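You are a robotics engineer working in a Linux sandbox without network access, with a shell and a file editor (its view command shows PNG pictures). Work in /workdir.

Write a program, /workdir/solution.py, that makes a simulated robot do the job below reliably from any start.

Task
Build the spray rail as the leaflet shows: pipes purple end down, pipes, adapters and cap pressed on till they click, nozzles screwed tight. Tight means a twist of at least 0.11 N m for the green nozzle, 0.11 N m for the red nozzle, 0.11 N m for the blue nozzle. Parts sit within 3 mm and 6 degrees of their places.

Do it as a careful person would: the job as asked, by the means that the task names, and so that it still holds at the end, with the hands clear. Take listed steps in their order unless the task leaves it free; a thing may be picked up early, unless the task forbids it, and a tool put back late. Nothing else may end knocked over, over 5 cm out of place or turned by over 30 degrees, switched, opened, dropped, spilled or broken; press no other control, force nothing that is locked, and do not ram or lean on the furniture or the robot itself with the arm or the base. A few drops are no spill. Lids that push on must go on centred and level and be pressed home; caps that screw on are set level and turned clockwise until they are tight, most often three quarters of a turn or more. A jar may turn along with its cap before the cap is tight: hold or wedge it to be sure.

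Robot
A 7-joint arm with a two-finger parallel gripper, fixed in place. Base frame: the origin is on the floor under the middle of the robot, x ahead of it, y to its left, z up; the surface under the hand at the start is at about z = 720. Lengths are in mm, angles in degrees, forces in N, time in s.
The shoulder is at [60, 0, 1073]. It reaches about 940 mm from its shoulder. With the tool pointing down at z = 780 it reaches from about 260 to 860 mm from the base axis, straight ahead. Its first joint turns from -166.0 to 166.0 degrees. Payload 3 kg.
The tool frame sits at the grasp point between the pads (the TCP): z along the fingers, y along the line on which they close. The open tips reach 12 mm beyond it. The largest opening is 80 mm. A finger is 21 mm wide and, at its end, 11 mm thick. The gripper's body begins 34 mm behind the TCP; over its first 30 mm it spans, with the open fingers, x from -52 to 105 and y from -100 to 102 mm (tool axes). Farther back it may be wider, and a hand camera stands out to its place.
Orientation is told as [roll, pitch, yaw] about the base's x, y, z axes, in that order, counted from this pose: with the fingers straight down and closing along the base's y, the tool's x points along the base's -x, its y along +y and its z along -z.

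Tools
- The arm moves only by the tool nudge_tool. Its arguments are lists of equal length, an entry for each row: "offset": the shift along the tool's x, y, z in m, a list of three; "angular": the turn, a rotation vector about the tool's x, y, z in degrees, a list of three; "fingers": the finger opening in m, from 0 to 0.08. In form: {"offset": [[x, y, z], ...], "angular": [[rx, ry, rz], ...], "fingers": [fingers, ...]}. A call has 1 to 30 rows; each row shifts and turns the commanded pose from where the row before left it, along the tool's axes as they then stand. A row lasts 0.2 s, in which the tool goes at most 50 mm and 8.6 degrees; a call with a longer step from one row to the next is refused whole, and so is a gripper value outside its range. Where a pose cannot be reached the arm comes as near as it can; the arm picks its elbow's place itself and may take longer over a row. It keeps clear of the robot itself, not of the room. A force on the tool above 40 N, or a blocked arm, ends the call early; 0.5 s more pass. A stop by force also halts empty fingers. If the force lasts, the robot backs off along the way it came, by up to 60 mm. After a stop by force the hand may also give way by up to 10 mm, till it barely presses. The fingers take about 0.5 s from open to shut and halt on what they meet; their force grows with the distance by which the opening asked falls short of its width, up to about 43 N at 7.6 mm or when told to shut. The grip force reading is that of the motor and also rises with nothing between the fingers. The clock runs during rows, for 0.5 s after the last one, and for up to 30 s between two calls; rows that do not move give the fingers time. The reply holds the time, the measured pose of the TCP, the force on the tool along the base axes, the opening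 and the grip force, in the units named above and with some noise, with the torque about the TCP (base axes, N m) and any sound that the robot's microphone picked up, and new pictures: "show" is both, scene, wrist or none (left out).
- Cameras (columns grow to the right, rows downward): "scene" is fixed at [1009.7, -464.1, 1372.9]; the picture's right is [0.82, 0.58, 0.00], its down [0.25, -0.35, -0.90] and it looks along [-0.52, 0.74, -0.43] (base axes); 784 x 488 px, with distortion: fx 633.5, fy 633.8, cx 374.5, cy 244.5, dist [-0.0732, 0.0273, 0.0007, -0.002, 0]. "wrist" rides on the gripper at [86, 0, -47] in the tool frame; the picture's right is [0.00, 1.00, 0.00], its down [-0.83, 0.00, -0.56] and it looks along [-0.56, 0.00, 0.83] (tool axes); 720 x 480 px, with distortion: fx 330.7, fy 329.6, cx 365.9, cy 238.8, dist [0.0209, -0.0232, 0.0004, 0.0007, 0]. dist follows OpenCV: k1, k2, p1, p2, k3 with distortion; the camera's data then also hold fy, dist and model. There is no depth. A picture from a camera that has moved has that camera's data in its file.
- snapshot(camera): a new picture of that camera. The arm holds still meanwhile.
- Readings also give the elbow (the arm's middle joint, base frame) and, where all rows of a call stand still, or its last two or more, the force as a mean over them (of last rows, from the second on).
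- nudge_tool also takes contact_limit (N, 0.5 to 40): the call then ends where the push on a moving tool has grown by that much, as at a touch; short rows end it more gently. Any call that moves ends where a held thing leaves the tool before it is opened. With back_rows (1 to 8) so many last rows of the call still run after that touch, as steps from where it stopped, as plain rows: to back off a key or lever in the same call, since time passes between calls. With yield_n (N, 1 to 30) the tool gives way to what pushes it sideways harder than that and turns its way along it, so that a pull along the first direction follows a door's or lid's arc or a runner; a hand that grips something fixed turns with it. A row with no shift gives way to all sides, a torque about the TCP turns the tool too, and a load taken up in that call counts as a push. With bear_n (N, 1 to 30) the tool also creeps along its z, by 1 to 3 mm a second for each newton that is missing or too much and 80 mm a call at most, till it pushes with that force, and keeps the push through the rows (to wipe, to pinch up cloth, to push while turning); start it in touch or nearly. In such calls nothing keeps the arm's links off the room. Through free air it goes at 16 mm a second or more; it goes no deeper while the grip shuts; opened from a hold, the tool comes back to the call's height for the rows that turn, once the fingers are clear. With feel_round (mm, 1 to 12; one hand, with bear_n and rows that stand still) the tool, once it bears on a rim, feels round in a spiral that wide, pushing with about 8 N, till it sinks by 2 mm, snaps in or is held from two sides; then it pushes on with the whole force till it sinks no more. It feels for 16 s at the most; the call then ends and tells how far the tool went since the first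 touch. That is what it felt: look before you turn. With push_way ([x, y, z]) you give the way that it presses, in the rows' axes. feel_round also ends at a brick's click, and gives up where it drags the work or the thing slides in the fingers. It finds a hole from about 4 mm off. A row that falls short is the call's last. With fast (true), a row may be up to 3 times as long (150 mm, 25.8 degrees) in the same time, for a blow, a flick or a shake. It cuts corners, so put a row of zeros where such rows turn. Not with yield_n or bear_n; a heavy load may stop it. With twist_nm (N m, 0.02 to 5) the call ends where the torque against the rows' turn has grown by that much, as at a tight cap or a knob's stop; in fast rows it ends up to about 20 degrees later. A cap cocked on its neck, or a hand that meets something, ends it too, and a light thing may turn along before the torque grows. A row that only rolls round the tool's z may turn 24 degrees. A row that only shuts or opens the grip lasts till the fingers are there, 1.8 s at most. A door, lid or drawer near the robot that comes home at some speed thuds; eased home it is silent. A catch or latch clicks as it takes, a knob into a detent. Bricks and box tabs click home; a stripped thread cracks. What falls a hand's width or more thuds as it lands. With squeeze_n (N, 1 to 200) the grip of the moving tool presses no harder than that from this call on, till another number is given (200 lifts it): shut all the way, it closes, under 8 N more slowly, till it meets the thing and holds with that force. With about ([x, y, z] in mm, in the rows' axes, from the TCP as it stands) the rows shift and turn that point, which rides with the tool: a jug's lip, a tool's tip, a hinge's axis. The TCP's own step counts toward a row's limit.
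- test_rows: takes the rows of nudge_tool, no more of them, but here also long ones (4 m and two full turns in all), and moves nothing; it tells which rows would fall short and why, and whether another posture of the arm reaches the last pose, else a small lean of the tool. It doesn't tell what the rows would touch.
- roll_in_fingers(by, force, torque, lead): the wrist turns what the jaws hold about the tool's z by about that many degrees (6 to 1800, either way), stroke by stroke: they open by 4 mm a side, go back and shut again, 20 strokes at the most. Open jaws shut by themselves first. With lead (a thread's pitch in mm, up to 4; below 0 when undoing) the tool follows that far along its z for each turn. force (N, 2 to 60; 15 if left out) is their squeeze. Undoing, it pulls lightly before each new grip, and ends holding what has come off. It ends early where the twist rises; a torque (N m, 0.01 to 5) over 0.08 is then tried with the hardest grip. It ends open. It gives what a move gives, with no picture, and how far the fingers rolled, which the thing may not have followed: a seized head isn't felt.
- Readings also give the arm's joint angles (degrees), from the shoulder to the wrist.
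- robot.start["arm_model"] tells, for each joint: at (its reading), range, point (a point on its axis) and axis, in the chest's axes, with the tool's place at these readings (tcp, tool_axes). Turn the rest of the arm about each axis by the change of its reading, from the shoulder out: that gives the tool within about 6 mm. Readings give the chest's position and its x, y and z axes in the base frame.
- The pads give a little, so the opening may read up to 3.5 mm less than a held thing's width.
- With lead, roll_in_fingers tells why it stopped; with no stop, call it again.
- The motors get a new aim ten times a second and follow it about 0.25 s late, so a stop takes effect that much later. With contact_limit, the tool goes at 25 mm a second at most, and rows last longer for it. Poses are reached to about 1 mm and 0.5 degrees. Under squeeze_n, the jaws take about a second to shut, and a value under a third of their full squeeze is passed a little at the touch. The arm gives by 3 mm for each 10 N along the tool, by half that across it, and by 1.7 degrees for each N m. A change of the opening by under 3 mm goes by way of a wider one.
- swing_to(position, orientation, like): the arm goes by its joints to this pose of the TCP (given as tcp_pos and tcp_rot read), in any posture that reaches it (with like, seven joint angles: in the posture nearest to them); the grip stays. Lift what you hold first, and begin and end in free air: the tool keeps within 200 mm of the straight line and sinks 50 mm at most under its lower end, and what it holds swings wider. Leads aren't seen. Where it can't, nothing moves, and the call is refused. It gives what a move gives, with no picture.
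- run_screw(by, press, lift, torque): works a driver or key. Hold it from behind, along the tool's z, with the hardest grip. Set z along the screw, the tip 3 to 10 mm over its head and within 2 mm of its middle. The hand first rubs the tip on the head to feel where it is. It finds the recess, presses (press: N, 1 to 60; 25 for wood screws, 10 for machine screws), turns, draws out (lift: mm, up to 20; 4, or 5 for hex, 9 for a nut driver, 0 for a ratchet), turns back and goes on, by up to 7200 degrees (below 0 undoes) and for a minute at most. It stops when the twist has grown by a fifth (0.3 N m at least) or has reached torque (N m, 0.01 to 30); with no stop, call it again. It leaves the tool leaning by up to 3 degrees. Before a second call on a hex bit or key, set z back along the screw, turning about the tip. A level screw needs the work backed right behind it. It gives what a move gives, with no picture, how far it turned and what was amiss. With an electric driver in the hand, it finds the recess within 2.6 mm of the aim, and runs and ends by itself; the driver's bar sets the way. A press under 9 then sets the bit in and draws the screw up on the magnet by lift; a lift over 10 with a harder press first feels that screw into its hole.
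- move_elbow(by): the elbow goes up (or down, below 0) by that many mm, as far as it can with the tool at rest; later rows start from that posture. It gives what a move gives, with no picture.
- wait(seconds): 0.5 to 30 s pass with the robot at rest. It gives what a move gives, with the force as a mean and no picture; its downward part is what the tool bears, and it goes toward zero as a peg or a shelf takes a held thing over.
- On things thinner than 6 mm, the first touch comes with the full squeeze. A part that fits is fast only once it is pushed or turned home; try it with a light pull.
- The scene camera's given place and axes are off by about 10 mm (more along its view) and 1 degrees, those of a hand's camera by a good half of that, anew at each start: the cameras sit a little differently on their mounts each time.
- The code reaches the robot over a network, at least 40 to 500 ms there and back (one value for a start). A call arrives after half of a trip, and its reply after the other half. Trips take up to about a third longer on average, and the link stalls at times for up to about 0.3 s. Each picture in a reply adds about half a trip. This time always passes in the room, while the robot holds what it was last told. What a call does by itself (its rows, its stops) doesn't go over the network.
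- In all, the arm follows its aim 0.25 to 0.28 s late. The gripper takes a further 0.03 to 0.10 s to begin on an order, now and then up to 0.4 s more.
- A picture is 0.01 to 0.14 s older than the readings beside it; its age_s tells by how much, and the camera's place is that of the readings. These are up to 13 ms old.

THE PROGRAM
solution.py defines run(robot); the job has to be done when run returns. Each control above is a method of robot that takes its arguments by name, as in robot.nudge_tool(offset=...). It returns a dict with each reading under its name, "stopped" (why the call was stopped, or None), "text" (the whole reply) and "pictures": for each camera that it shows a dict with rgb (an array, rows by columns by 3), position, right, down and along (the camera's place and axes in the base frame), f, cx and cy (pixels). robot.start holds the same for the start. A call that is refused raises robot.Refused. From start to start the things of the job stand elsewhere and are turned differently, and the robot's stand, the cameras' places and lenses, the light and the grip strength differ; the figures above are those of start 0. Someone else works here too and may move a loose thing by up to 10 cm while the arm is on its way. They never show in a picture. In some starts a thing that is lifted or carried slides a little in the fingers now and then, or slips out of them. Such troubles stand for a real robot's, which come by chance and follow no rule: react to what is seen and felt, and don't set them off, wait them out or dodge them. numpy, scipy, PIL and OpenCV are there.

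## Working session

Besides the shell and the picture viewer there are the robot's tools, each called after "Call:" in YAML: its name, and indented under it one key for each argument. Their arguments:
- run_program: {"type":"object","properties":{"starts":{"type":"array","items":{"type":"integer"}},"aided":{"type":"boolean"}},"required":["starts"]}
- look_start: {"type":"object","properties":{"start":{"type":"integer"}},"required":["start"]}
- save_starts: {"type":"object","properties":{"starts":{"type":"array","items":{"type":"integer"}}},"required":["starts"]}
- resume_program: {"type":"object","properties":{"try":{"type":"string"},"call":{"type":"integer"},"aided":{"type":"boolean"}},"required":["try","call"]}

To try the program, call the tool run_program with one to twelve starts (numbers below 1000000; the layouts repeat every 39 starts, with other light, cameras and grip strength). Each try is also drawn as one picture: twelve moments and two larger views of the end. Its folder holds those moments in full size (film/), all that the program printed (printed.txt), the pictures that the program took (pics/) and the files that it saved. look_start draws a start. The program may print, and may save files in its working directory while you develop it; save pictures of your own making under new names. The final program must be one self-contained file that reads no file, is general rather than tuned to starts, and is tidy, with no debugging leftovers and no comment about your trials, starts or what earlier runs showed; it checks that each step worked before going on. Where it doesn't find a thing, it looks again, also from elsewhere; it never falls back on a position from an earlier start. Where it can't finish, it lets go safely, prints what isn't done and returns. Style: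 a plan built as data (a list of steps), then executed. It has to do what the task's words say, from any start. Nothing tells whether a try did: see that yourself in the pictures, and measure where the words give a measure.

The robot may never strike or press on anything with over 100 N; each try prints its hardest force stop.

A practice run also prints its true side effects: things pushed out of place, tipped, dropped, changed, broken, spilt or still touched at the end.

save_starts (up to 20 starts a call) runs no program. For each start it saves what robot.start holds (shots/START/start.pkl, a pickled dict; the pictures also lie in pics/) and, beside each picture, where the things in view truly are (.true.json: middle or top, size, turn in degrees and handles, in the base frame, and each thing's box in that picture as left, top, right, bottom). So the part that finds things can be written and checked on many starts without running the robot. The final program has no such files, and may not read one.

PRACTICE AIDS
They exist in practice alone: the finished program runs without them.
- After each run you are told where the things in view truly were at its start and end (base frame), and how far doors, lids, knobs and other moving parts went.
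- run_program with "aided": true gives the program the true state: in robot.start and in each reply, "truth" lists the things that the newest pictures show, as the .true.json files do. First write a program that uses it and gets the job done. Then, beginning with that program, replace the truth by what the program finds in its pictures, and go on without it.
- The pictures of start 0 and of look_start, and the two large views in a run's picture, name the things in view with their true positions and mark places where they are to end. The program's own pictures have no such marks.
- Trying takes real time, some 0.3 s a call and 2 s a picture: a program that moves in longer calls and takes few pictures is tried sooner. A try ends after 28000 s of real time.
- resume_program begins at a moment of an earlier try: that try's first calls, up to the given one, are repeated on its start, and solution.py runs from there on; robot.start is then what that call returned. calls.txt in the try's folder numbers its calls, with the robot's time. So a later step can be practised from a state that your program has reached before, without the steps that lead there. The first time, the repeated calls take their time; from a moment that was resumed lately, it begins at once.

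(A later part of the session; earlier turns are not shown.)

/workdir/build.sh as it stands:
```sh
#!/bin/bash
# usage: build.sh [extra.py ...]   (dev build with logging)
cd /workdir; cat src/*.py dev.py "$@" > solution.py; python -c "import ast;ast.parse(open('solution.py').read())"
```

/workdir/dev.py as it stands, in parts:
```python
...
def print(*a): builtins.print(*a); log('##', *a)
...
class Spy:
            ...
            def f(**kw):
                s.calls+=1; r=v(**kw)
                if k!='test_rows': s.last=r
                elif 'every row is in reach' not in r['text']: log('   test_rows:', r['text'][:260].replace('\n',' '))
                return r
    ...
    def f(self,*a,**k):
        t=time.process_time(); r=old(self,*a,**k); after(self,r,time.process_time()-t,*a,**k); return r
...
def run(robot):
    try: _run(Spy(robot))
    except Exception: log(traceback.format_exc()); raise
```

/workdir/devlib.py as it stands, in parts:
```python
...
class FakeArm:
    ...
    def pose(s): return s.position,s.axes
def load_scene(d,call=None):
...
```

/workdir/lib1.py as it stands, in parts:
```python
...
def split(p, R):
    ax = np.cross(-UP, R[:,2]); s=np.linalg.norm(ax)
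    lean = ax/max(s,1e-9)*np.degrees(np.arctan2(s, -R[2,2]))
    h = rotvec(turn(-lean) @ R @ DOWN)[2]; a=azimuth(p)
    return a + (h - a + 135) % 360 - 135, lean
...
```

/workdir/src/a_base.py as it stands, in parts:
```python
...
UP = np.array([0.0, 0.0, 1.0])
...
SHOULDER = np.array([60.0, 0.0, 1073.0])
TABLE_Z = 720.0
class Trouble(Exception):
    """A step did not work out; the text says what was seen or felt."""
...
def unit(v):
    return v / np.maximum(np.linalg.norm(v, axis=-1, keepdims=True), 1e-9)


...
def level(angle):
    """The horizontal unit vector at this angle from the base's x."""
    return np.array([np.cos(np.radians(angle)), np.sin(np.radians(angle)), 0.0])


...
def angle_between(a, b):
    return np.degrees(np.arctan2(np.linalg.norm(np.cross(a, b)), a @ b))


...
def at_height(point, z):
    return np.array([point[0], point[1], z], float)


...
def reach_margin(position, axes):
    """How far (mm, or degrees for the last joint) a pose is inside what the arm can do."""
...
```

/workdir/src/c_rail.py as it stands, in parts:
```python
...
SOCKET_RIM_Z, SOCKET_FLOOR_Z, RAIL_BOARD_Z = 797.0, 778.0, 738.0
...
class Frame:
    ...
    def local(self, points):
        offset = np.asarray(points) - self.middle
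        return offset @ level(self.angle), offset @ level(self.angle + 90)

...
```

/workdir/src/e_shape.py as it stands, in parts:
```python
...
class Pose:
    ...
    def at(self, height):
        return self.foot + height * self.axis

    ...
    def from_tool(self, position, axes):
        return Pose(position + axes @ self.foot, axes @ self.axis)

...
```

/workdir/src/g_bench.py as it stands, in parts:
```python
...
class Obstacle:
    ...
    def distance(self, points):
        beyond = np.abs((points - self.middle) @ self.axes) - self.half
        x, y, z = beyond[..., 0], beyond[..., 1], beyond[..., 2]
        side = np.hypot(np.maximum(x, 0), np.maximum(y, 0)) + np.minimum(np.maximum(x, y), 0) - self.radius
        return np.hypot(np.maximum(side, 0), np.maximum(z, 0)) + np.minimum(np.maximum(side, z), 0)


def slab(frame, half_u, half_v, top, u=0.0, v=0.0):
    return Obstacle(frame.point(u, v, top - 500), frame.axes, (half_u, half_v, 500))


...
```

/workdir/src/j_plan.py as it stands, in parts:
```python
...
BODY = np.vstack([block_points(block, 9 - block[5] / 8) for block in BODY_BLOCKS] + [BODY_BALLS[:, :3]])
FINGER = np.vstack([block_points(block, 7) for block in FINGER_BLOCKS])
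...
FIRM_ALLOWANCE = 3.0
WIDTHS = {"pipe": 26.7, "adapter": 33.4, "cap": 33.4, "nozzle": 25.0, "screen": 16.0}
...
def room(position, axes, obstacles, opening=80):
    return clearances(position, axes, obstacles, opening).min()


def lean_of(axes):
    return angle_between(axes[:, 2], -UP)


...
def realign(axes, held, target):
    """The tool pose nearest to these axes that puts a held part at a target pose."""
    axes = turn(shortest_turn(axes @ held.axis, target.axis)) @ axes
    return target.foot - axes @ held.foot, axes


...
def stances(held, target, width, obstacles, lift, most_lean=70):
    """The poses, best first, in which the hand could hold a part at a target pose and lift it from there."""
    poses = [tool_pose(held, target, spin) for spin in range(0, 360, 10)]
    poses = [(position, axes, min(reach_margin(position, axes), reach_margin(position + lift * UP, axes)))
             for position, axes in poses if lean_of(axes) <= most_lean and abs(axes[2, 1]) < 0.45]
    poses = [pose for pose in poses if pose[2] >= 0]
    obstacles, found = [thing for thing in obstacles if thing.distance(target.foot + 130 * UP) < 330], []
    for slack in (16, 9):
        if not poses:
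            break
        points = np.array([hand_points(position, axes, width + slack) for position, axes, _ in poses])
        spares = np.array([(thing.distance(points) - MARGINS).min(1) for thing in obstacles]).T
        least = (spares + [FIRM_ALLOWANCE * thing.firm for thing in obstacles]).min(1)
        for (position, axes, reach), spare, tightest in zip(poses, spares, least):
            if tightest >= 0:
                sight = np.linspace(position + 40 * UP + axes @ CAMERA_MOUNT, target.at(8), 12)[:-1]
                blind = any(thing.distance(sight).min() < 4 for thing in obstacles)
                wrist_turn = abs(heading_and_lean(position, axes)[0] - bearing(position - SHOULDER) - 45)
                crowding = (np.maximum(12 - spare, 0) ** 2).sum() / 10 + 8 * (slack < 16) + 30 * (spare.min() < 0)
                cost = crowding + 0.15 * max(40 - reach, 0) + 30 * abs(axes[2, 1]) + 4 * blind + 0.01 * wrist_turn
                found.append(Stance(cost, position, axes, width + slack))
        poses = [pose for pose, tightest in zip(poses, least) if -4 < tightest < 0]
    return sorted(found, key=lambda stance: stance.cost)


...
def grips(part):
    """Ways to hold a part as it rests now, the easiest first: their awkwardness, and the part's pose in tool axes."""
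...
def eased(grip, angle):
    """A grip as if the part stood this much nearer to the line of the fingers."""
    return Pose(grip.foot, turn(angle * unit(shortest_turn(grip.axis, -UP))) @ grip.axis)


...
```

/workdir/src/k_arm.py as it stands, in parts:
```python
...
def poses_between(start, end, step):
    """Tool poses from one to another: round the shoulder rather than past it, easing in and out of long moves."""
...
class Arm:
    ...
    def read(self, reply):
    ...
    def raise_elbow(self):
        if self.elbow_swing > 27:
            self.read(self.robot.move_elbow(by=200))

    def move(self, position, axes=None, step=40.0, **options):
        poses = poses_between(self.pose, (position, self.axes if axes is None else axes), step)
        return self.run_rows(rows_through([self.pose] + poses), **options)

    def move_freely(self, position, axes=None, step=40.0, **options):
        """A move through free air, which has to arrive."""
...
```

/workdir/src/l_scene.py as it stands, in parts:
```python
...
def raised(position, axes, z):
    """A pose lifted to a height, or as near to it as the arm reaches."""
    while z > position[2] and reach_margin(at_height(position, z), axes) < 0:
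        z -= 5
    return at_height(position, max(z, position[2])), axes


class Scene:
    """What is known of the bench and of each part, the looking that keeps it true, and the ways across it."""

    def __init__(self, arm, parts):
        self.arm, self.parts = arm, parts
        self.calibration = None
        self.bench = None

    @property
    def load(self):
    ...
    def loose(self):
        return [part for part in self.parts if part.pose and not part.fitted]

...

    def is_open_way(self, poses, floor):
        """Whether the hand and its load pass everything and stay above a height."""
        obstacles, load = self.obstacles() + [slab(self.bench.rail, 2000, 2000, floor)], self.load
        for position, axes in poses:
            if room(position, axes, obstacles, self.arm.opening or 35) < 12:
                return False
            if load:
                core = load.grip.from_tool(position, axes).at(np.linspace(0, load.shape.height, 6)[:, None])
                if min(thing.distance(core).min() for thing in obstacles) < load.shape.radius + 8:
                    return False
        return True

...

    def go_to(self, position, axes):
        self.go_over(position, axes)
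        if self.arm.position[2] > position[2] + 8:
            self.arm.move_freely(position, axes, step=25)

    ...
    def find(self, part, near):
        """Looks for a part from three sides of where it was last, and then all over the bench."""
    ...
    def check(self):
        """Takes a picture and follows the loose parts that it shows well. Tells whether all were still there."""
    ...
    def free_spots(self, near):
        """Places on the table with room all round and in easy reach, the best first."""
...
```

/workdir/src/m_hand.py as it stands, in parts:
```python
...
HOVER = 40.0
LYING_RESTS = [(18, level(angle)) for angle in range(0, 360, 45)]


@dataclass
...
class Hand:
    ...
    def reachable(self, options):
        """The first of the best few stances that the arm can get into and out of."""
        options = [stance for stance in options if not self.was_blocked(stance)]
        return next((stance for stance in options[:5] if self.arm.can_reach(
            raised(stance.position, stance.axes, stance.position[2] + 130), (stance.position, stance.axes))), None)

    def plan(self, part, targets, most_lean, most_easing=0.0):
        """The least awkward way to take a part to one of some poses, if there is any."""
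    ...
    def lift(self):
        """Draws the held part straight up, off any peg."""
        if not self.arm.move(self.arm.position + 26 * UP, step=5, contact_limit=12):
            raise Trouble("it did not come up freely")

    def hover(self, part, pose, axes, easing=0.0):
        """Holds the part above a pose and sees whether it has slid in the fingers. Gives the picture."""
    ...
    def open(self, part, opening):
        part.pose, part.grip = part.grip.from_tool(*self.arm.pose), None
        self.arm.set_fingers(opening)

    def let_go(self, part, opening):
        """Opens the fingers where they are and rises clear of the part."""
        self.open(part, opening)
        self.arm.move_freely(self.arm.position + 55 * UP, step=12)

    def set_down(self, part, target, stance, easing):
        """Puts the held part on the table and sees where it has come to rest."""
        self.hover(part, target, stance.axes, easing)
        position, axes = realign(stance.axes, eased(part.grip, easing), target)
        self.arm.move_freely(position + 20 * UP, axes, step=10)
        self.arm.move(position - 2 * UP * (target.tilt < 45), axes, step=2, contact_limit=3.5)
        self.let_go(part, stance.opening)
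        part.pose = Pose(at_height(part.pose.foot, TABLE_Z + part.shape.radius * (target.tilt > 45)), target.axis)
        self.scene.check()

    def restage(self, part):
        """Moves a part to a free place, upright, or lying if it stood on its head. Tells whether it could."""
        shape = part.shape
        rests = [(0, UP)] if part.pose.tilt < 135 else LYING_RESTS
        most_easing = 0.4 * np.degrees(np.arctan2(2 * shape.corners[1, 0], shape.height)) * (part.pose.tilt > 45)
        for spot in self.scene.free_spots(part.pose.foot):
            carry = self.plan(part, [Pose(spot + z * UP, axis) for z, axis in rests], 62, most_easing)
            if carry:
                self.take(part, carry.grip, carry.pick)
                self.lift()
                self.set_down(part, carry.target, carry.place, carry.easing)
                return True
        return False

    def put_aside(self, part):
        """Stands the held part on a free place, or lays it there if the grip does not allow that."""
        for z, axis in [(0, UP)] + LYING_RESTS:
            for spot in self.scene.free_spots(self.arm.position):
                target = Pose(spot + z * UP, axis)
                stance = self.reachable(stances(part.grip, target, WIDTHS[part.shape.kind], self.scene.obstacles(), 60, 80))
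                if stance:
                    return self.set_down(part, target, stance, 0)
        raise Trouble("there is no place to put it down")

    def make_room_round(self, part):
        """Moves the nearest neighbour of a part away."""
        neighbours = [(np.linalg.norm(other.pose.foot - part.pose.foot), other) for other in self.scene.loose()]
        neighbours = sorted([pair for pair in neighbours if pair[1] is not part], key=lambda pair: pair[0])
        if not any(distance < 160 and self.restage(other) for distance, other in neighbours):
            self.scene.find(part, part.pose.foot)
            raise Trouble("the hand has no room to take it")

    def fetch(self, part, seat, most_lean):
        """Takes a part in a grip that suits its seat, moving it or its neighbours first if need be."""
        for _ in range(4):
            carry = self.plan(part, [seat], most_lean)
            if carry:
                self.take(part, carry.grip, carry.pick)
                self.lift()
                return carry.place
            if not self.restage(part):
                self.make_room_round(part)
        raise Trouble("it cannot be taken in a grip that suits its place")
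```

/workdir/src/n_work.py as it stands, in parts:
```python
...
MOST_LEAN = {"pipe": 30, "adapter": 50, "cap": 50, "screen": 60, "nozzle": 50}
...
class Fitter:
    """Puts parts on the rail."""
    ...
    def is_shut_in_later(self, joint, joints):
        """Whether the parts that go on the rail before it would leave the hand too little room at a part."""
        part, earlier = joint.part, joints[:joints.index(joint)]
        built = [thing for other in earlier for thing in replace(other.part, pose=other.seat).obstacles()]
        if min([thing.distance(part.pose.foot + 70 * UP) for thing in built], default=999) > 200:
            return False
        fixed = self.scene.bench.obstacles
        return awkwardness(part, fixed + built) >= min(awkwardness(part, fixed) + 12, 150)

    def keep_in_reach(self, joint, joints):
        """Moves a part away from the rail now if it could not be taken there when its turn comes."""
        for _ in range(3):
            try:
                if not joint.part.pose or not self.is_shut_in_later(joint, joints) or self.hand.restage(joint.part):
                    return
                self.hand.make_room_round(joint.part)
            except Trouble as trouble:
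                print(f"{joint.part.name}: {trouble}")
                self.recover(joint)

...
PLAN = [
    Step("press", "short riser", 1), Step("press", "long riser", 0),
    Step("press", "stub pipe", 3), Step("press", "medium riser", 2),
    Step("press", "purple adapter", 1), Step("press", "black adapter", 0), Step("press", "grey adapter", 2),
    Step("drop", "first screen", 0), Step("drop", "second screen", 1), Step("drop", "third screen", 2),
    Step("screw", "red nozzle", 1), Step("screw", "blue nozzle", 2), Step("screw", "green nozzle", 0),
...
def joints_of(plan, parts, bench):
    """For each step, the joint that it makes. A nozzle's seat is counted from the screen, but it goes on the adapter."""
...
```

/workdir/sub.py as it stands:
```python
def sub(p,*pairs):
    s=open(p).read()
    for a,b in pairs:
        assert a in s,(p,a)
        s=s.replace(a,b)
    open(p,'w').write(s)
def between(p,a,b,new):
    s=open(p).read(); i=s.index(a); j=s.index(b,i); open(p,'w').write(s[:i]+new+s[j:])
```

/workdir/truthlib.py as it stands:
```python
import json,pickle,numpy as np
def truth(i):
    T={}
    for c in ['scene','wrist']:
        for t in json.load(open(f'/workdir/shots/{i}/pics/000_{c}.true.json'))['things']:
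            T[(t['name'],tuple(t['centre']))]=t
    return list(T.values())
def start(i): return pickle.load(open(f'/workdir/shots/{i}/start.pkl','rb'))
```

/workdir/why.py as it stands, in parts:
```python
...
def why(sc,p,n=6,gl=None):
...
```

```bash
cd /workdir; cat > e1.py <<'E'
from sub import *
sub('src/m_hand.py',
("""LYING_RESTS = [(18, level(angle)) for angle in range(0, 360, 45)]

""","""LYING_Z = TABLE_Z + 18


def rests_at(spot, shape, lying):
    \"\"\"The poses in which a part could be put down at a spot of the table.\"\"\"
    if not lying:
        return [Pose(spot, UP)]
    return [Pose(at_height(spot, LYING_Z) - shape.height / 2 * level(angle), level(angle)) for angle in range(0, 360, 45)]

"""))
between('src/m_hand.py','    def set_down(','    def fetch(','''    def set_down(self, part, target, stance, easing):
        """Puts the held part on the table and sees where it has come to rest."""
        rest_z = TABLE_Z + part.shape.radius * (target.tilt > 45)
        self.hover(part, target, stance.axes, easing)
        position, axes = realign(stance.axes, eased(part.grip, easing), target)
        self.arm.move_freely(position + 20 * UP, axes, step=10)
        self.arm.move(position + (rest_z - target.foot[2] - 2) * UP, axes, step=2, contact_limit=3.5)
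        self.let_go(part, stance.opening)
        part.pose = Pose(at_height(part.pose.foot, rest_z), target.axis)
        self.scene.check()

    def restage(self, part):
        """Moves a part to a free place, upright if a grip allows that, else lying. Tells whether it could."""
        shape, tilt = part.shape, part.pose.tilt
        most_easing = 0.4 * np.degrees(np.arctan2(2 * shape.corners[1, 0], shape.height)) * (tilt > 45)
        for lying in [False] * int(tilt < 135) + [True] * int(tilt > 45):
            for spot in self.scene.free_spots(part.pose.foot):
                carry = self.plan(part, rests_at(spot, shape, lying), 62, 0 if lying else most_easing)
                if carry:
                    self.take(part, carry.grip, carry.pick)
                    self.lift()
                    self.set_down(part, carry.target, carry.place, carry.easing)
                    return True
        return False

    def put_aside(self, part):
        """Stands the held part on a free place, or lays it there if the grip does not allow that."""
        for lying in (False, True):
            for spot in self.scene.free_spots(self.arm.position):
                for target in rests_at(spot, part.shape, lying):
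                    options = stances(part.grip, target, WIDTHS[part.shape.kind], self.scene.obstacles(), 60, 80)
                    stance = self.reachable(options)
                    if stance:
                        return self.set_down(part, target, stance, 0)
        raise Trouble("there is no place to put it down")

    def make_room(self, part, pose):
        """Moves away one of the loose parts that keep the hand from holding a part at a pose."""
        others = [other for other in self.scene.loose() if other is not part]
        fixed, least, in_way = self.scene.obstacles(part, *others), np.inf, []
        for grip_cost, grip in grips(replace(part, pose=pose)):
            for stance in stances(grip, pose, WIDTHS[part.shape.kind], fixed, 130) if grip_cost + 40 < least else ():
                near = [other for other in others if room(stance.position, stance.axes, other.obstacles(), stance.opening) < 0]
                if near and grip_cost + stance.cost + 40 * len(near) < least:
                    least, in_way = grip_cost + stance.cost + 40 * len(near), near
        if not any(self.restage(other) for other in in_way):
            self.scene.find(part, part.pose.foot)
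            raise Trouble("the hand has no room for it")

''')
s=open('src/m_hand.py').read(); i=s.index('    def fetch(')
open('src/m_hand.py','w').write(s[:i]+'''    def fetch(self, part, seat, most_lean):
        """Takes a part in a grip that suits its seat, moving it or what is in the way first if need be."""
        stands_free = False
        for _ in range(6):
            carry = self.plan(part, [seat], most_lean)
            if carry:
                self.take(part, carry.grip, carry.pick)
                self.lift()
                return carry.place
            if stands_free:
                self.make_room(part, seat)
            elif self.restage(part):
                stands_free = part.pose is not None and part.pose.tilt < 45
            else:
                self.make_room(part, part.pose)
            if not part.pose:
                raise Trouble("it is no longer in view")
        raise Trouble("it cannot be taken in a grip that suits its place")


''')
sub('src/n_work.py',("self.hand.make_room_round(joint.part)","self.hand.make_room(joint.part, joint.part.pose)"))
between('src/l_scene.py','    def is_open_way','    def go_to(','''    def is_open_way(self, stations, floor, spare):
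        """Whether the hand and its load pass everything with some room to spare and stay above a height."""
        obstacles, load = self.obstacles() + [slab(self.bench.rail, 2000, 2000, floor)], self.load
        poses = stations[:1] + [pose for leg in zip(stations, stations[1:]) for pose in poses_between(*leg, 25)]
        for position, axes in poses:
            if room(position, axes, obstacles, self.arm.opening or 35) < spare:
                return False
            if load:
                core = load.grip.from_tool(position, axes).at(np.linspace(0, load.shape.height, 6)[:, None])
                if min(thing.distance(core).min() for thing in obstacles) < load.shape.radius + 8:
                    return False
        return True

    def ways_over(self, position, axes):
        """Ways to above a pose, the best first: higher than any loose part, wherever that is; then closer or roundabout."""
        tallest = max([60] + [part.shape.height for part in self.parts if not part.fitted and not part.grip])
        for z in range(800, 1200, 15):
            yield [raised(*self.arm.pose, z), raised(position, axes, z)], RAIL_BOARD_Z + tallest - 8, 12
        for spare in (12, 5, 0, -FIRM_ALLOWANCE - 1):
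            for z in range(1050, 800, -25):
                start, end = raised(*self.arm.pose, z), raised(position, axes, z)
                yield [start, end], TABLE_Z, spare
                yield [start, drawn_in(*start, z), drawn_in(*end, z), end], TABLE_Z, spare

    def go_over(self, position, axes):
        """Rises as far as needed and crosses to above a pose."""
        stations = next((way[0] for way in self.ways_over(position, axes) if self.is_open_way(*way)), None)
        if not stations:
            raise Trouble("there is no open way across the bench")
        if stations[0][0][2] > self.arm.position[2] + 1:
            self.arm.move_freely(*stations[0], step=30)
        for station in stations[1:]:
            self.arm.move_freely(*station)
        self.arm.raise_elbow()

''')
sub('src/l_scene.py',("""class Scene:
""",'''def drawn_in(position, axes, z):
    """A pose brought towards the shoulder, away from the walls, and lifted to a height."""
    outward = (position - SHOULDER) * [1, 1, 0]
    return raised(position - np.clip(np.linalg.norm(outward) - 450, 0, 150) * unit(outward), axes, z)


class Scene:
'''))
E
python e1.py; cat > t.py <<'E'
from devlib import *
def dry2(sc,parts,name):
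    F=Fitter(sc.arm,sc); H=F.hand; out=[]
    def take(part,grip,stance): out.append('take %s slant %.0f lean %.0f reach %.0f'%(part.name,angle_between(grip.axis,-UP),lean_of(stance.axes),reach_margin(stance.position,stance.axes))); part.pose=None; part.grip=grip
    def set_down(part,target,stance,easing): part.pose=Pose(at_height(target.foot,720+part.shape.radius*(target.tilt>45)),target.axis); part.grip=None; out.append('[moved %s tilt %.0f]'%(part.name,target.tilt))
    H.take=take; H.lift=lambda:None; H.set_down=set_down; sc.find=lambda *a:None
    j=[j for j in joints_of(PLAN,parts,sc.bench) if j.part.name==name][0]; t=time.time()
    try: H.fetch(j.part,j.seat,MOST_LEAN[j.part.shape.kind])
    except Trouble as e: out.append('FAIL %s'%e)
    print('%.0fs'%(time.time()-t),out)
import glob
print(sorted(glob.glob('runs/027_start6/state*')))
sc,parts=load_scene('027_start6',max(int(f.split('_')[-1][:-3]) for f in glob.glob('runs/027_start6/state*'))); dry2(sc,parts,'purple adapter')
sc,parts=load_scene('027_start9',145); p=parts['stub pipe']; a=level(49+90); p.pose=Pose(np.array([43,842,733.4])-26*a,a); dry2(sc,parts,'stub pipe')
sc,parts=load_scene('027_start13',0); dry2(sc,parts,'short riser')
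E
time python t.py
```

```text
['runs/027_start6/state_0.pk', 'runs/027_start6/state_134.pk', 'runs/027_start6/state_167.pk', 'runs/027_start6/state_193.pk', 'runs/027_start6/state_222.pk', 'runs/027_start6/state_251.pk']
34s ['FAIL the hand has no room for it']
19s ['take stub pipe slant 110 lean 22 reach 4', '[moved stub pipe tilt 90]', 'take stub pipe slant 40 lean 50 reach 98', '[moved stub pipe tilt 0]', 'take stub pipe slant 0 lean 0 reach 128']
31s ['take grey adapter slant 0 lean 0 reach 60', '[moved grey adapter tilt 0]', 'take short riser slant 70 lean 20 reach 8', '[moved short riser tilt 90]', 'take short riser slant 50 lean 40 reach 115', '[moved short riser tilt 0]', 'take short riser slant 0 lean 0 reach 149']
real	1m25.055s
user	1m24.017s
sys	0m1.055s
```

```bash
cd /workdir; cat > t.py <<'E'
from why import *
sc,parts=load_scene('027_start6',251); p=parts['purple adapter']
why(sc,p,14)
print([(q.name,np.round(sc.bench.rail.local(q.pose.foot)),q.fitted) for q in sc.parts if q.pose]); print(sc.bench.limits,sc.bench.rail.angle)
for o in sc.bench.walls: print(np.round(sc.bench.rail.local(o.middle)),o.half)
E
python t.py; ls shots/6/pics runs/027_start6/film
```

```text
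purple adapter [-288.  102.] axis [0. 0. 1.] cols: min clear reach cost lean heading slant
   [ -2.   8.  43.  35. 220.  35.] [-11.   0.  23.] obs[-136.   -0.] [  16.   87. -210.]
   [ -2.   7.  48.  40. 220.  40.] [-19.  -0.  17.] manifold0 [ -0.  56. -78.]
   [ -3.   5.  33.  35. 220.  35.] [-14.   0.  20.] obs[-136.   -0.] [  15.   87. -210.]
   [ -4.   2.  38.  30. 220.  30.] [-9.  0. 24.] obs[-136.   -0.] [   5.   88. -210.]
   [ -3.  -4.  43.  35. 210.  35.] [-11.   0.  23.] manifold0 [-32. 102. -60.]
   [ -4.   7.  33.  35. 220.  35.] [-8.  0. 19.] manifold0 [  0.  56. -79.]
   [ -4.  -1.  48.  40. 210.  40.] [-13.   0.  22.] manifold0 [-32. 102. -60.]
   [ -3.  -4.  34.  25. 220.  25.] [-7.  0. 24.] obs[-136.   -0.] [  -6.   88. -210.]
   [ -4.   2.  43.  35. 220.  35.] [-18.  -0.  18.] obs[-136.   -0.] [  13.   87. -210.]
   [ -4.  -0.  28.  30. 220.  30.] [-12.   0.  22.] obs[-136.   -0.] [   3.   88. -210.]
   [ -4.  10.  38.  40. 220.  40.] [-16.   0.  19.] manifold0 [ -0.  56. -78.]
   [ -5.   4.  23.  35. 220.  35.] [-11.   0.  16.] obs[-136.   -0.] [  15.   87. -210.]
   [ -2.  -5.  48.  40. 210.  40.] [-19.  -0.  17.] manifold0 [-32. 102. -60.]
   [ -5.   6.  38.  40. 220.  40.] [-16.  -0.  13.] manifold0 [ -0.  56. -78.]
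[('long riser', array([-136.,   -0.]), True), ('medium riser', array([45.,  0.]), True), ('short riser', array([-45.,  -1.]), True), ('stub pipe', array([134.,  -0.]), True), ('purple adapter', array([-288.,  102.]), False), ('black adapter', array([ 152., -255.]), False), ('grey adapter', array([ -27., -162.]), False), ('flush cap', array([207., -41.]), False), ('red nozzle', array([ 119., -108.]), False), ('green nozzle', array([  34., -191.]), False), ('blue nozzle', array([170.,  89.]), False), ('first screen', array([-137., -222.]), False), ('second screen', array([101.,  61.]), False), ('third screen', array([ 147., -171.]), False)]
(array([-556.,  596.]), array([-292.,  428.])) -45.041483474734775
[-756.   -0.] (200, 900, 500)
[896.   0.] (200, 900, 500)
[ -0. 628.] (900, 200, 500)
[  6. 237.] (np.float64(219.2034520054506), 60, 200)
runs/027_start6/film:
00_0s.png
01_22s.png
02_43s.png
03_90s.png
04_109s.png
05_200s.png
06_262s.png
07_339s.png
08_399s.png
09_494s.png
10_610s.png
11_752s.png

shots/6/pics:
000_scene.json
000_scene.png
000_scene.true.json
000_wrist.json
000_wrist.png
000_wrist.true.json
```

```bash
cd /workdir; python - <<'E'
from sub import *
sub('src/n_work.py',("default=999) > 200","default=999) > 280"))
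E
cat > dry.py <<'E'
# offline dry run of the planning, with parts teleported
from devlib import *
def dry(d):
    sc,parts=load_scene(d); F=Fitter(sc.arm,sc); H=F.hand; out=[]
    def take(part,grip,stance):
        if lean_of(stance.axes)>12: out.append('%s lean %.0f reach %.0f'%(part.name,lean_of(stance.axes),reach_margin(stance.position,stance.axes)))
        part.pose=None; part.grip=grip
    def set_down(part,target,stance,easing): part.pose=Pose(at_height(target.foot,720+part.shape.radius*(target.tilt>45)),target.axis); part.grip=None; out.append('[moved %s]'%part.name)
    H.take=take; H.lift=lambda:None; H.set_down=set_down; sc.find=lambda *a:None; F.recover=lambda j:None
    joints=joints_of(PLAN,parts,sc.bench); t=time.time()
    for j in joints: F.keep_in_reach(j,joints)
    out.append('|')
    for j in joints:
        k=j.part.shape.kind
        try: H.fetch(j.part,Pose(j.seat.at({'screen':8,'nozzle':4.4}.get(k,0)),UP),MOST_LEAN[k])
        except Trouble as e: out.append('FAIL %s %s'%(j.part.name,e))
        j.part.pose,j.part.grip,j.part.fitted=j.seat,None,True
    print(d,'%.0fs'%(time.time()-t),'; '.join(out))
if __name__=='__main__':
    for d in sys.argv[1:]: dry(d)
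E
(python dry.py 027_start6 027_start5 & python dry.py 027_start13 027_start9; wait); ./build.sh
```

```text
027_start13 143s |; [moved grey adapter]; short riser lean 20 reach 8; [moved short riser]; short riser lean 40 reach 115; [moved short riser]; first screen lean 15 reach 19; blue nozzle lean 15 reach 85
027_start9 86s [moved black adapter]; [moved blue nozzle]; |; medium riser lean 20 reach 0
027_start6 227s [moved long riser]; purple adapter lean 20 reach 3; [moved purple adapter]; [moved short riser]; [moved first screen]; |; second screen lean 20 reach 74; blue nozzle lean 15 reach 69
027_start5 127s [moved short riser]; [moved red nozzle]; |; medium riser lean 20 reach 6; third screen lean 25 reach 0
```

```bash
cd /workdir; python - <<'E'
from sub import *
sub('src/j_plan.py',("""                cost = crowding + 0.15 * max(40 - reach, 0) + 30 * abs(axes[2, 1]) + 4 * blind + 0.01 * wrist_turn
""","""                strain = 0.15 * max(40 - reach, 0) + 2 * max(8 - reach, 0)
                cost = crowding + strain + 30 * abs(axes[2, 1]) + 4 * blind + 0.01 * wrist_turn
"""))
E
cat > t.py <<'E'
from dry import *
import cProfile,pstats
print(len(BODY),len(FINGER))
cProfile.run("dry('027_start9')",'p.prof'); pstats.Stats('p.prof').sort_stats('cumtime').print_stats(16)
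E
python t.py | cut -c1-150
```

```text
622 134
027_start9 139s [moved black adapter]; [moved blue nozzle]; |; medium riser lean 25 reach 9
Mon Dec 21 17:13:50 2026    p.prof

         37451964 function calls (37451946 primitive calls) in 139.177 seconds

   Ordered by: cumulative time
   List reduced from 293 to 16 due to restriction <16>

   ncalls  tottime  percall  cumtime  percall filename:lineno(function)
        1    0.000    0.000  139.186  139.186 {built-in method builtins.exec}
        1    0.000    0.000  139.186  139.186 <string>:1(<module>)
        1    0.000    0.000  139.186  139.186 /workdir/dry.py:3(dry)
      764    3.224    0.004  137.882    0.180 /workdir/src/j_plan.py:80(stances)
       14    0.000    0.000  102.434    7.317 /workdir/src/n_work.py:50(keep_in_reach)
       14    0.002    0.000   73.899    5.279 /workdir/src/n_work.py:41(is_shut_in_later)
       24    0.018    0.001   73.841    3.077 /workdir/src/j_plan.py:132(awkwardness)
       16    0.062    0.004   65.129    4.071 /workdir/src/m_hand.py:42(plan)
    55057    2.366    0.000   42.987    0.001 /workdir/src/a_base.py:73(reach_margin)
   125605   42.978    0.000   42.978    0.000 /workdir/src/g_bench.py:45(distance)
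    60369    1.717    0.000   42.552    0.001 /workdir/src/a_base.py:65(heading_and_lean)
       14    0.001    0.000   36.697    2.621 /workdir/src/m_hand.py:177(fetch)
        2    0.000    0.000   28.534   14.267 /workdir/src/m_hand.py:139(restage)
    15358    1.207    0.000   21.731    0.001 /workdir/src/j_plan.py:34(hand_points)
```

```bash
cd /workdir; ./build.sh
```

```text
(no output)
```

Call:
run_program:
  starts: [1,5,6,9,13,15,16,17]
  aided: true

```text
start 1: the program ran to its end; ended at 1092 s after 719 calls; force stops 0; side effects: none; picture: runs/028_start1/film.png
truly, at the start (base frame, mm): yellow screen middle [609.0, 468.0, 733.0], turned -42.0 degrees; yellow screen middle [431.0, 171.0, 733.0], turned -36.0 degrees; yellow screen middle [524.0, 486.0, 733.0], turned 26.0 degrees; long riser middle [248.0, 672.0, 792.0], turned -57.0 degrees; short riser middle [138.0, 836.0, 757.0], turned -89.0 degrees; medium riser middle [112.0, 447.0, 770.0], turned -81.0 degrees; stub pipe middle [331.0, 459.0, 746.0], turned -136.0 degrees; black adapter middle [29.0, 627.0, 741.0], turned 8.0 degrees; purple adapter middle [396.0, 246.0, 741.0], turned -155.0 degrees; grey adapter middle [352.0, 712.0, 741.0], turned 101.0 degrees; green nozzle middle [488.0, 166.0, 731.0], turned 62.0 degrees; red nozzle middle [717.0, 476.0, 731.0], turned 152.0 degrees; blue nozzle middle [613.0, 231.0, 731.0], turned 137.0 degrees; flush cap middle [355.0, 293.0, 733.0], turned 2.0 degrees; screen board middle [559.0, 283.0, 729.0], turned -45.0 degrees; blue tape spool middle [760.0, 117.0, 728.0], turned -45.0 degrees
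truly, at the end (base frame, mm): long riser middle [318.0, 622.0, 841.0], turned -55.0 degrees; short riser middle [382.0, 559.0, 816.0], turned 122.0 degrees; medium riser middle [445.0, 495.0, 828.0], turned -111.0 degrees; stub pipe middle [509.0, 431.0, 804.0], turned -116.0 degrees; black adapter middle [318.0, 622.0, 906.0], turned -39.0 degrees; purple adapter middle [382.0, 559.0, 856.0], turned -153.0 degrees; grey adapter middle [445.0, 495.0, 881.0], turned 156.0 degrees; green nozzle middle [318.0, 622.0, 928.0], turned 59.0 degrees; red nozzle middle [382.0, 559.0, 878.0], turned 137.0 degrees; blue nozzle middle [445.0, 495.0, 903.0], turned 138.0 degrees; flush cap middle [509.0, 431.0, 824.0], turned 22.0 degrees; screen board middle [559.0, 283.0, 729.0], turned -45.0 degrees; spray rail leaflet middle [564.0, 726.0, 853.0], turned -48.0 degrees
truly, parts that move: brown mailer left inner wall turns from 90 (shut) to 0 (open) degrees: 0 at the start, 0 to 0 on the way, 0 at the end
The spray rail is built.

start 5: the program ran to its end; ended at 1395 s after 835 calls; force stops 0; side effects: none; picture: runs/028_start5/film.png
truly, at the start (base frame, mm): yellow screen middle [485.0, 269.0, 733.0], turned 73.0 degrees; yellow screen middle [772.0, 473.0, 733.0], turned -73.0 degrees; yellow screen middle [432.0, 549.0, 733.0], turned -115.0 degrees; long riser middle [343.0, 721.0, 792.0], turned -18.0 degrees; short riser middle [507.0, 662.0, 757.0], turned -111.0 degrees; medium riser middle [380.0, 789.0, 770.0], turned 125.0 degrees; stub pipe middle [376.0, 398.0, 746.0], turned -20.0 degrees; black adapter middle [123.0, 767.0, 741.0], turned 109.0 degrees; purple adapter middle [531.0, 437.0, 741.0], turned 91.0 degrees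; grey adapter middle [425.0, 444.0, 741.0], turned 159.0 degrees; green nozzle middle [608.0, 367.0, 731.0], turned -148.0 degrees; red nozzle middle [594.0, 590.0, 731.0], turned -162.0 degrees; blue nozzle middle [387.0, 494.0, 731.0], turned 164.0 degrees; flush cap middle [448.0, 339.0, 733.0], turned 100.0 degrees; screen board middle [665.0, 318.0, 729.0], turned -45.0 degrees
truly, at the end (base frame, mm): long riser middle [424.0, 658.0, 841.0], turned -19.0 degrees; short riser middle [488.0, 594.0, 816.0], turned -62.0 degrees; medium riser middle [551.0, 530.0, 828.0], turned -4.0 degrees; stub pipe middle [615.0, 467.0, 804.0], turned -12.0 degrees; black adapter middle [424.0, 658.0, 906.0], turned 87.0 degrees; purple adapter middle [488.0, 594.0, 856.0], turned 141.0 degrees; grey adapter middle [551.0, 530.0, 881.0], turned 145.0 degrees; green nozzle middle [424.0, 658.0, 928.0], turned -166.0 degrees; red nozzle middle [488.0, 594.0, 878.0], turned -128.0 degrees; blue nozzle middle [551.0, 530.0, 903.0], turned 124.0 degrees; flush cap middle [615.0, 467.0, 824.0], turned 120.0 degrees; screen board middle [665.0, 318.0, 729.0], turned -45.0 degrees; spray rail leaflet middle [689.0, 751.0, 853.0], turned -47.0 degrees
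stub pipe: something has been moved
The spray rail is built.

start 6: the program ran to its end; ended at 940 s after 488 calls; force stops 0; side effects: none; picture: runs/028_start6/film.png
truly, at the start (base frame, mm): yellow screen middle [291.0, 338.0, 733.0], turned -105.0 degrees; yellow screen middle [413.0, 609.0, 733.0], turned -58.0 degrees; yellow screen middle [422.0, 533.0, 733.0], turned 111.0 degrees; long riser middle [110.0, 765.0, 792.0], turned -58.0 degrees; short riser middle [349.0, 632.0, 757.0], turned -22.0 degrees; medium riser middle [109.0, 629.0, 770.0], turned -59.0 degrees; stub pipe middle [56.0, 614.0, 746.0], turned -147.0 degrees; black adapter middle [234.0, 274.0, 741.0], turned -144.0 degrees; purple adapter middle [177.0, 838.0, 741.0], turned -130.0 degrees; grey adapter middle [174.0, 467.0, 741.0], turned -27.0 degrees; green nozzle middle [196.0, 404.0, 731.0], turned 137.0 degrees; red nozzle middle [316.0, 402.0, 731.0], turned -125.0 degrees; blue nozzle middle [491.0, 505.0, 731.0], turned 84.0 degrees; flush cap middle [425.0, 387.0, 733.0], turned 173.0 degrees; screen board middle [452.0, 318.0, 729.0], turned -45.0 degrees; spray rail leaflet middle [477.0, 726.0, 853.0], turned -43.0 degrees
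truly, at the end (base frame, mm): yellow screen middle [291.0, 338.0, 733.0], turned -105.0 degrees; yellow screen middle [122.0, 548.0, 733.0], turned 132.0 degrees; yellow screen middle [422.0, 533.0, 733.0], turned 111.0 degrees; long riser middle [212.0, 658.0, 841.0], turned -68.0 degrees; short riser middle [276.0, 594.0, 816.0], turned 8.0 degrees; medium riser middle [339.0, 530.0, 828.0], turned -109.0 degrees; stub pipe middle [403.0, 467.0, 804.0], turned 123.0 degrees; black adapter middle [212.0, 658.0, 906.0], turned -125.0 degrees; purple adapter middle [276.0, 594.0, 856.0], turned -89.0 degrees; grey adapter middle [339.0, 530.0, 881.0], turned -37.0 degrees; green nozzle middle [196.0, 404.0, 731.0], turned 137.0 degrees; red nozzle middle [316.0, 402.0, 731.0], turned -125.0 degrees; blue nozzle middle [491.0, 505.0, 731.0], turned 84.0 degrees; flush cap middle [425.0, 387.0, 733.0], turned 173.0 degrees; spray rail leaflet middle [477.0, 726.0, 853.0], turned -43.0 degrees; screen board middle [452.0, 318.0, 729.0], turned -45.0 degrees
Stopped: the first screen could not be fitted
Not done: first screen, second screen, third screen, red nozzle, blue nozzle, green nozzle, flush cap

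start 9: the program ran to its end; ended at 1156 s after 761 calls; force stops 0; side effects: none; picture: runs/028_start9/film.png
truly, at the start (base frame, mm): yellow screen middle [255.0, 397.0, 733.0], turned -69.0 degrees; yellow screen middle [456.0, 387.0, 733.0], turned 165.0 degrees; yellow screen middle [451.0, 327.0, 733.0], turned -77.0 degrees; long riser middle [212.0, 747.0, 792.0], turned -49.0 degrees; short riser middle [135.0, 472.0, 757.0], turned 53.0 degrees; medium riser middle [245.0, 837.0, 770.0], turned 9.0 degrees; stub pipe middle [79.0, 806.0, 746.0], turned 129.0 degrees; black adapter middle [328.0, 748.0, 741.0], turned -31.0 degrees; purple adapter middle [-78.0, 668.0, 741.0], turned -102.0 degrees; grey adapter middle [324.0, 431.0, 741.0], turned 36.0 degrees; green nozzle middle [282.0, 549.0, 731.0], turned -52.0 degrees; red nozzle middle [582.0, 207.0, 731.0], turned 142.0 degrees; blue nozzle middle [484.0, 549.0, 731.0], turned 116.0 degrees; flush cap middle [618.0, 450.0, 733.0], turned -13.0 degrees; peg board middle [139.0, 684.0, 733.0], turned -49.0 degrees
truly, at the end (base frame, mm): long riser middle [283.0, 658.0, 841.0], turned -49.0 degrees; short riser middle [346.0, 594.0, 816.0], turned 33.0 degrees; medium riser middle [410.0, 530.0, 828.0], turned -131.0 degrees; stub pipe middle [474.0, 467.0, 804.0], turned 119.0 degrees; black adapter middle [283.0, 658.0, 906.0], turned -142.0 degrees; purple adapter middle [346.0, 594.0, 856.0], turned -159.0 degrees; grey adapter middle [410.0, 530.0, 881.0], turned 28.0 degrees; green nozzle middle [283.0, 658.0, 928.0], turned -4.0 degrees; red nozzle middle [346.0, 594.0, 878.0], turned 140.0 degrees; blue nozzle middle [410.0, 530.0, 903.0], turned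 133.0 degrees; flush cap middle [474.0, 467.0, 824.0], turned 36.0 degrees; screen board middle [523.0, 318.0, 729.0], turned -45.0 degrees; spray rail leaflet middle [580.0, 732.0, 853.0], turned -53.0 degrees
truly, parts that move: brown mailer left inner wall turns from 90 (shut) to 0 (open) degrees: 0 at the start, 0 to 0 on the way, 0 at the end
The spray rail is built.

start 13: the program ran to its end; ended at 1745 s after 1065 calls; force stops 0; side effects: none; picture: runs/028_start13/film.png
truly, at the start (base frame, mm): yellow screen middle [393.0, 287.0, 733.0], turned -95.0 degrees; yellow screen middle [408.0, 369.0, 733.0], turned 147.0 degrees; yellow screen middle [521.0, 444.0, 733.0], turned 166.0 degrees; long riser middle [256.0, 706.0, 792.0], turned -42.0 degrees; short riser middle [161.0, 695.0, 733.0], turned -148.0 degrees; medium riser middle [219.0, 409.0, 770.0], turned 146.0 degrees; stub pipe middle [51.0, 660.0, 746.0], turned -176.0 degrees; black adapter middle [579.0, 403.0, 741.0], turned -78.0 degrees; purple adapter middle [157.0, 393.0, 741.0], turned -53.0 degrees; grey adapter middle [117.0, 686.0, 741.0], turned -147.0 degrees; green nozzle middle [393.0, 212.0, 731.0], turned -158.0 degrees; red nozzle middle [211.0, 523.0, 731.0], turned 68.0 degrees; blue nozzle middle [326.0, 458.0, 731.0], turned 156.0 degrees; flush cap middle [622.0, 336.0, 733.0], turned -81.0 degrees
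truly, at the end (base frame, mm): yellow screen middle [393.0, 287.0, 733.0], turned -95.0 degrees; yellow screen middle [408.0, 369.0, 733.0], turned 147.0 degrees; yellow screen middle [521.0, 444.0, 733.0], turned 166.0 degrees; long riser middle [634.0, 120.0, 782.0], turned -102.0 degrees; short riser middle [522.0, 35.0, 733.0], turned 135.0 degrees; medium riser middle [219.0, 409.0, 770.0], turned 146.0 degrees; stub pipe middle [51.0, 660.0, 746.0], turned -176.0 degrees; black adapter middle [579.0, 403.0, 741.0], turned -78.0 degrees; purple adapter middle [157.0, 393.0, 741.0], turned -53.0 degrees; grey adapter middle [73.0, 736.0, 741.0], turned -152.0 degrees; green nozzle middle [393.0, 212.0, 731.0], turned -158.0 degrees; red nozzle middle [211.0, 523.0, 731.0], turned 68.0 degrees; blue nozzle middle [326.0, 458.0, 731.0], turned 156.0 degrees; flush cap middle [622.0, 336.0, 733.0], turned -81.0 degrees; blue tape spool middle [725.0, 81.0, 728.0], turned -45.0 degrees; screen board middle [523.0, 248.0, 729.0], turned -45.0 degrees
truly, parts that move: brown mailer left inner wall turns from 90 (shut) to 0 (open) degrees: 0 at the start, 0 to 0 on the way, 0 at the end
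short riser: something has been moved
short riser: it cannot be taken in a grip that suits its place
short riser: it cannot be taken in a grip that suits its place
short riser: it cannot be taken in a grip that suits its place
short riser: it cannot be taken in a grip that suits its place
short riser: it cannot be taken in a grip that suits its place
Stopped: the short riser could not be fitted
Not done: short riser, long riser, stub pipe, medium riser, purple adapter, black adapter, grey adapter, first screen, second screen, third screen, red nozzle, blue nozzle, green nozzle, flush cap

start 15: the program ran to its end; ended at 543 s after 301 calls; force stops 0; side effects: none; picture: runs/028_start15/film.png
truly, at the start (base frame, mm): yellow screen middle [415.0, 373.0, 733.0], turned -176.0 degrees; yellow screen middle [471.0, 313.0, 733.0], turned -171.0 degrees; yellow screen middle [772.0, 301.0, 733.0], turned -8.0 degrees; long riser middle [327.0, 706.0, 792.0], turned -35.0 degrees; short riser middle [258.0, 781.0, 757.0], turned -176.0 degrees; medium riser middle [178.0, 798.0, 770.0], turned -58.0 degrees; stub pipe middle [500.0, 393.0, 746.0], turned 69.0 degrees; black adapter middle [491.0, 619.0, 741.0], turned 136.0 degrees; purple adapter middle [357.0, 452.0, 741.0], turned -21.0 degrees; grey adapter middle [541.0, 338.0, 741.0], turned 25.0 degrees; green nozzle middle [612.0, 361.0, 731.0], turned 156.0 degrees; red nozzle middle [647.0, 180.0, 731.0], turned 12.0 degrees; blue nozzle middle [410.0, 516.0, 731.0], turned 140.0 degrees; flush cap middle [668.0, 493.0, 733.0], turned -85.0 degrees; peg board middle [272.0, 627.0, 733.0], turned -35.0 degrees
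truly, at the end (base frame, mm): yellow screen middle [415.0, 373.0, 733.0], turned -176.0 degrees; yellow screen middle [471.0, 313.0, 733.0], turned -171.0 degrees; yellow screen middle [772.0, 301.0, 733.0], turned -8.0 degrees; long riser middle [389.0, 622.0, 841.0], turned -35.0 degrees; short riser middle [452.0, 559.0, 816.0], turned 174.0 degrees; medium riser middle [178.0, 798.0, 770.0], turned -58.0 degrees; stub pipe middle [580.0, 431.0, 804.0], turned 90.0 degrees; black adapter middle [653.0, 44.0, 741.0], turned 156.0 degrees; purple adapter middle [357.0, 452.0, 741.0], turned -21.0 degrees; grey adapter middle [541.0, 338.0, 741.0], turned 25.0 degrees; green nozzle middle [612.0, 361.0, 731.0], turned 156.0 degrees; red nozzle middle [647.0, 180.0, 731.0], turned 12.0 degrees; blue nozzle middle [410.0, 516.0, 731.0], turned 140.0 degrees; flush cap middle [88.0, 611.0, 733.0], turned -25.0 degrees; peg board middle [273.0, 628.0, 733.0], turned -35.0 degrees
truly, parts that move: brown mailer left inner wall turns from 90 (shut) to 0 (open) degrees: 0 at the start, 0 to 0 on the way, 0 at the end
medium riser: something has been moved
medium riser: something has been moved
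medium riser: something has been moved
medium riser: something has been moved
medium riser: something has been moved
medium riser: something has been moved
Stopped: the medium riser could not be fitted
Not done: medium riser, purple adapter, black adapter, grey adapter, first screen, second screen, third screen, red nozzle, blue nozzle, green nozzle, flush cap

start 16: the program ran to its end; ended at 1120 s after 747 calls; force stops 0; side effects: none; picture: runs/028_start16/film.png
truly, at the start (base frame, mm): yellow screen middle [421.0, 276.0, 733.0], turned -156.0 degrees; yellow screen middle [460.0, 328.0, 733.0], turned -117.0 degrees; yellow screen middle [494.0, 448.0, 733.0], turned 73.0 degrees; long riser middle [221.0, 674.0, 792.0], turned -54.0 degrees; short riser middle [195.0, 411.0, 757.0], turned -169.0 degrees; medium riser middle [-28.0, 588.0, 770.0], turned -51.0 degrees; stub pipe middle [150.0, 464.0, 746.0], turned -155.0 degrees; black adapter middle [303.0, 447.0, 741.0], turned 100.0 degrees; purple adapter middle [98.0, 711.0, 741.0], turned 102.0 degrees; grey adapter middle [253.0, 795.0, 741.0], turned 134.0 degrees; green nozzle middle [587.0, 444.0, 731.0], turned -37.0 degrees; red nozzle middle [279.0, 318.0, 731.0], turned 31.0 degrees; blue nozzle middle [92.0, 445.0, 731.0], turned -107.0 degrees; flush cap middle [336.0, 345.0, 733.0], turned -92.0 degrees; peg board middle [143.0, 618.0, 733.0], turned -54.0 degrees
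truly, at the end (base frame, mm): long riser middle [283.0, 587.0, 841.0], turned -64.0 degrees; short riser middle [346.0, 523.0, 816.0], turned -179.0 degrees; medium riser middle [410.0, 460.0, 828.0], turned -91.0 degrees; stub pipe middle [474.0, 396.0, 804.0], turned 175.0 degrees; black adapter middle [283.0, 587.0, 906.0], turned 156.0 degrees; purple adapter middle [346.0, 523.0, 856.0], turned 74.0 degrees; grey adapter middle [410.0, 460.0, 881.0], turned 179.0 degrees; green nozzle middle [283.0, 587.0, 928.0], turned -19.0 degrees; red nozzle middle [346.0, 523.0, 878.0], turned 37.0 degrees; blue nozzle middle [410.0, 460.0, 903.0], turned -165.0 degrees; flush cap middle [474.0, 396.0, 824.0], turned -82.0 degrees; spray rail leaflet middle [618.0, 604.0, 853.0], turned -43.0 degrees; screen board middle [523.0, 248.0, 729.0], turned -45.0 degrees
truly, parts that move: brown mailer left inner wall turns from 90 (shut) to 0 (open) degrees: 0 at the start, 0 to 0 on the way, 0 at the end
green nozzle: something has been moved
The spray rail is built.

start 17: the program ran to its end; ended at 1064 s after 683 calls; force stops 0; side effects: none; picture: runs/028_start17/film.png
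truly, at the start (base frame, mm): yellow screen middle [647.0, 283.0, 733.0], turned -58.0 degrees; yellow screen middle [448.0, 247.0, 733.0], turned 83.0 degrees; yellow screen middle [437.0, 385.0, 733.0], turned 137.0 degrees; long riser middle [222.0, 740.0, 792.0], turned -53.0 degrees; short riser middle [383.0, 452.0, 757.0], turned 86.0 degrees; medium riser middle [446.0, 576.0, 770.0], turned -60.0 degrees; stub pipe middle [219.0, 618.0, 746.0], turned -97.0 degrees; black adapter middle [258.0, 395.0, 741.0], turned 37.0 degrees; purple adapter middle [335.0, 501.0, 741.0], turned -4.0 degrees; grey adapter middle [359.0, 394.0, 741.0], turned 26.0 degrees; green nozzle middle [397.0, 319.0, 731.0], turned 32.0 degrees; red nozzle middle [606.0, 205.0, 731.0], turned 143.0 degrees; blue nozzle middle [510.0, 313.0, 731.0], turned -66.0 degrees; flush cap middle [553.0, 371.0, 733.0], turned 112.0 degrees; peg board middle [145.0, 682.0, 733.0], turned -53.0 degrees
truly, at the end (base frame, mm): long riser middle [318.0, 622.0, 841.0], turned -64.0 degrees; short riser middle [382.0, 559.0, 816.0], turned 96.0 degrees; medium riser middle [445.0, 495.0, 828.0], turned -1.0 degrees; stub pipe middle [509.0, 431.0, 804.0], turned -37.0 degrees; black adapter middle [318.0, 622.0, 906.0], turned 23.0 degrees; purple adapter middle [382.0, 559.0, 856.0], turned 45.0 degrees; grey adapter middle [445.0, 495.0, 881.0], turned 9.0 degrees; green nozzle middle [318.0, 622.0, 928.0], turned 24.0 degrees; red nozzle middle [382.0, 559.0, 878.0], turned 135.0 degrees; blue nozzle middle [445.0, 495.0, 903.0], turned -131.0 degrees; flush cap middle [509.0, 431.0, 824.0], turned 83.0 degrees; screen board middle [559.0, 283.0, 729.0], turned -45.0 degrees; spray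 rail leaflet middle [549.0, 734.0, 853.0], turned -50.0 degrees
The spray rail is built.
```

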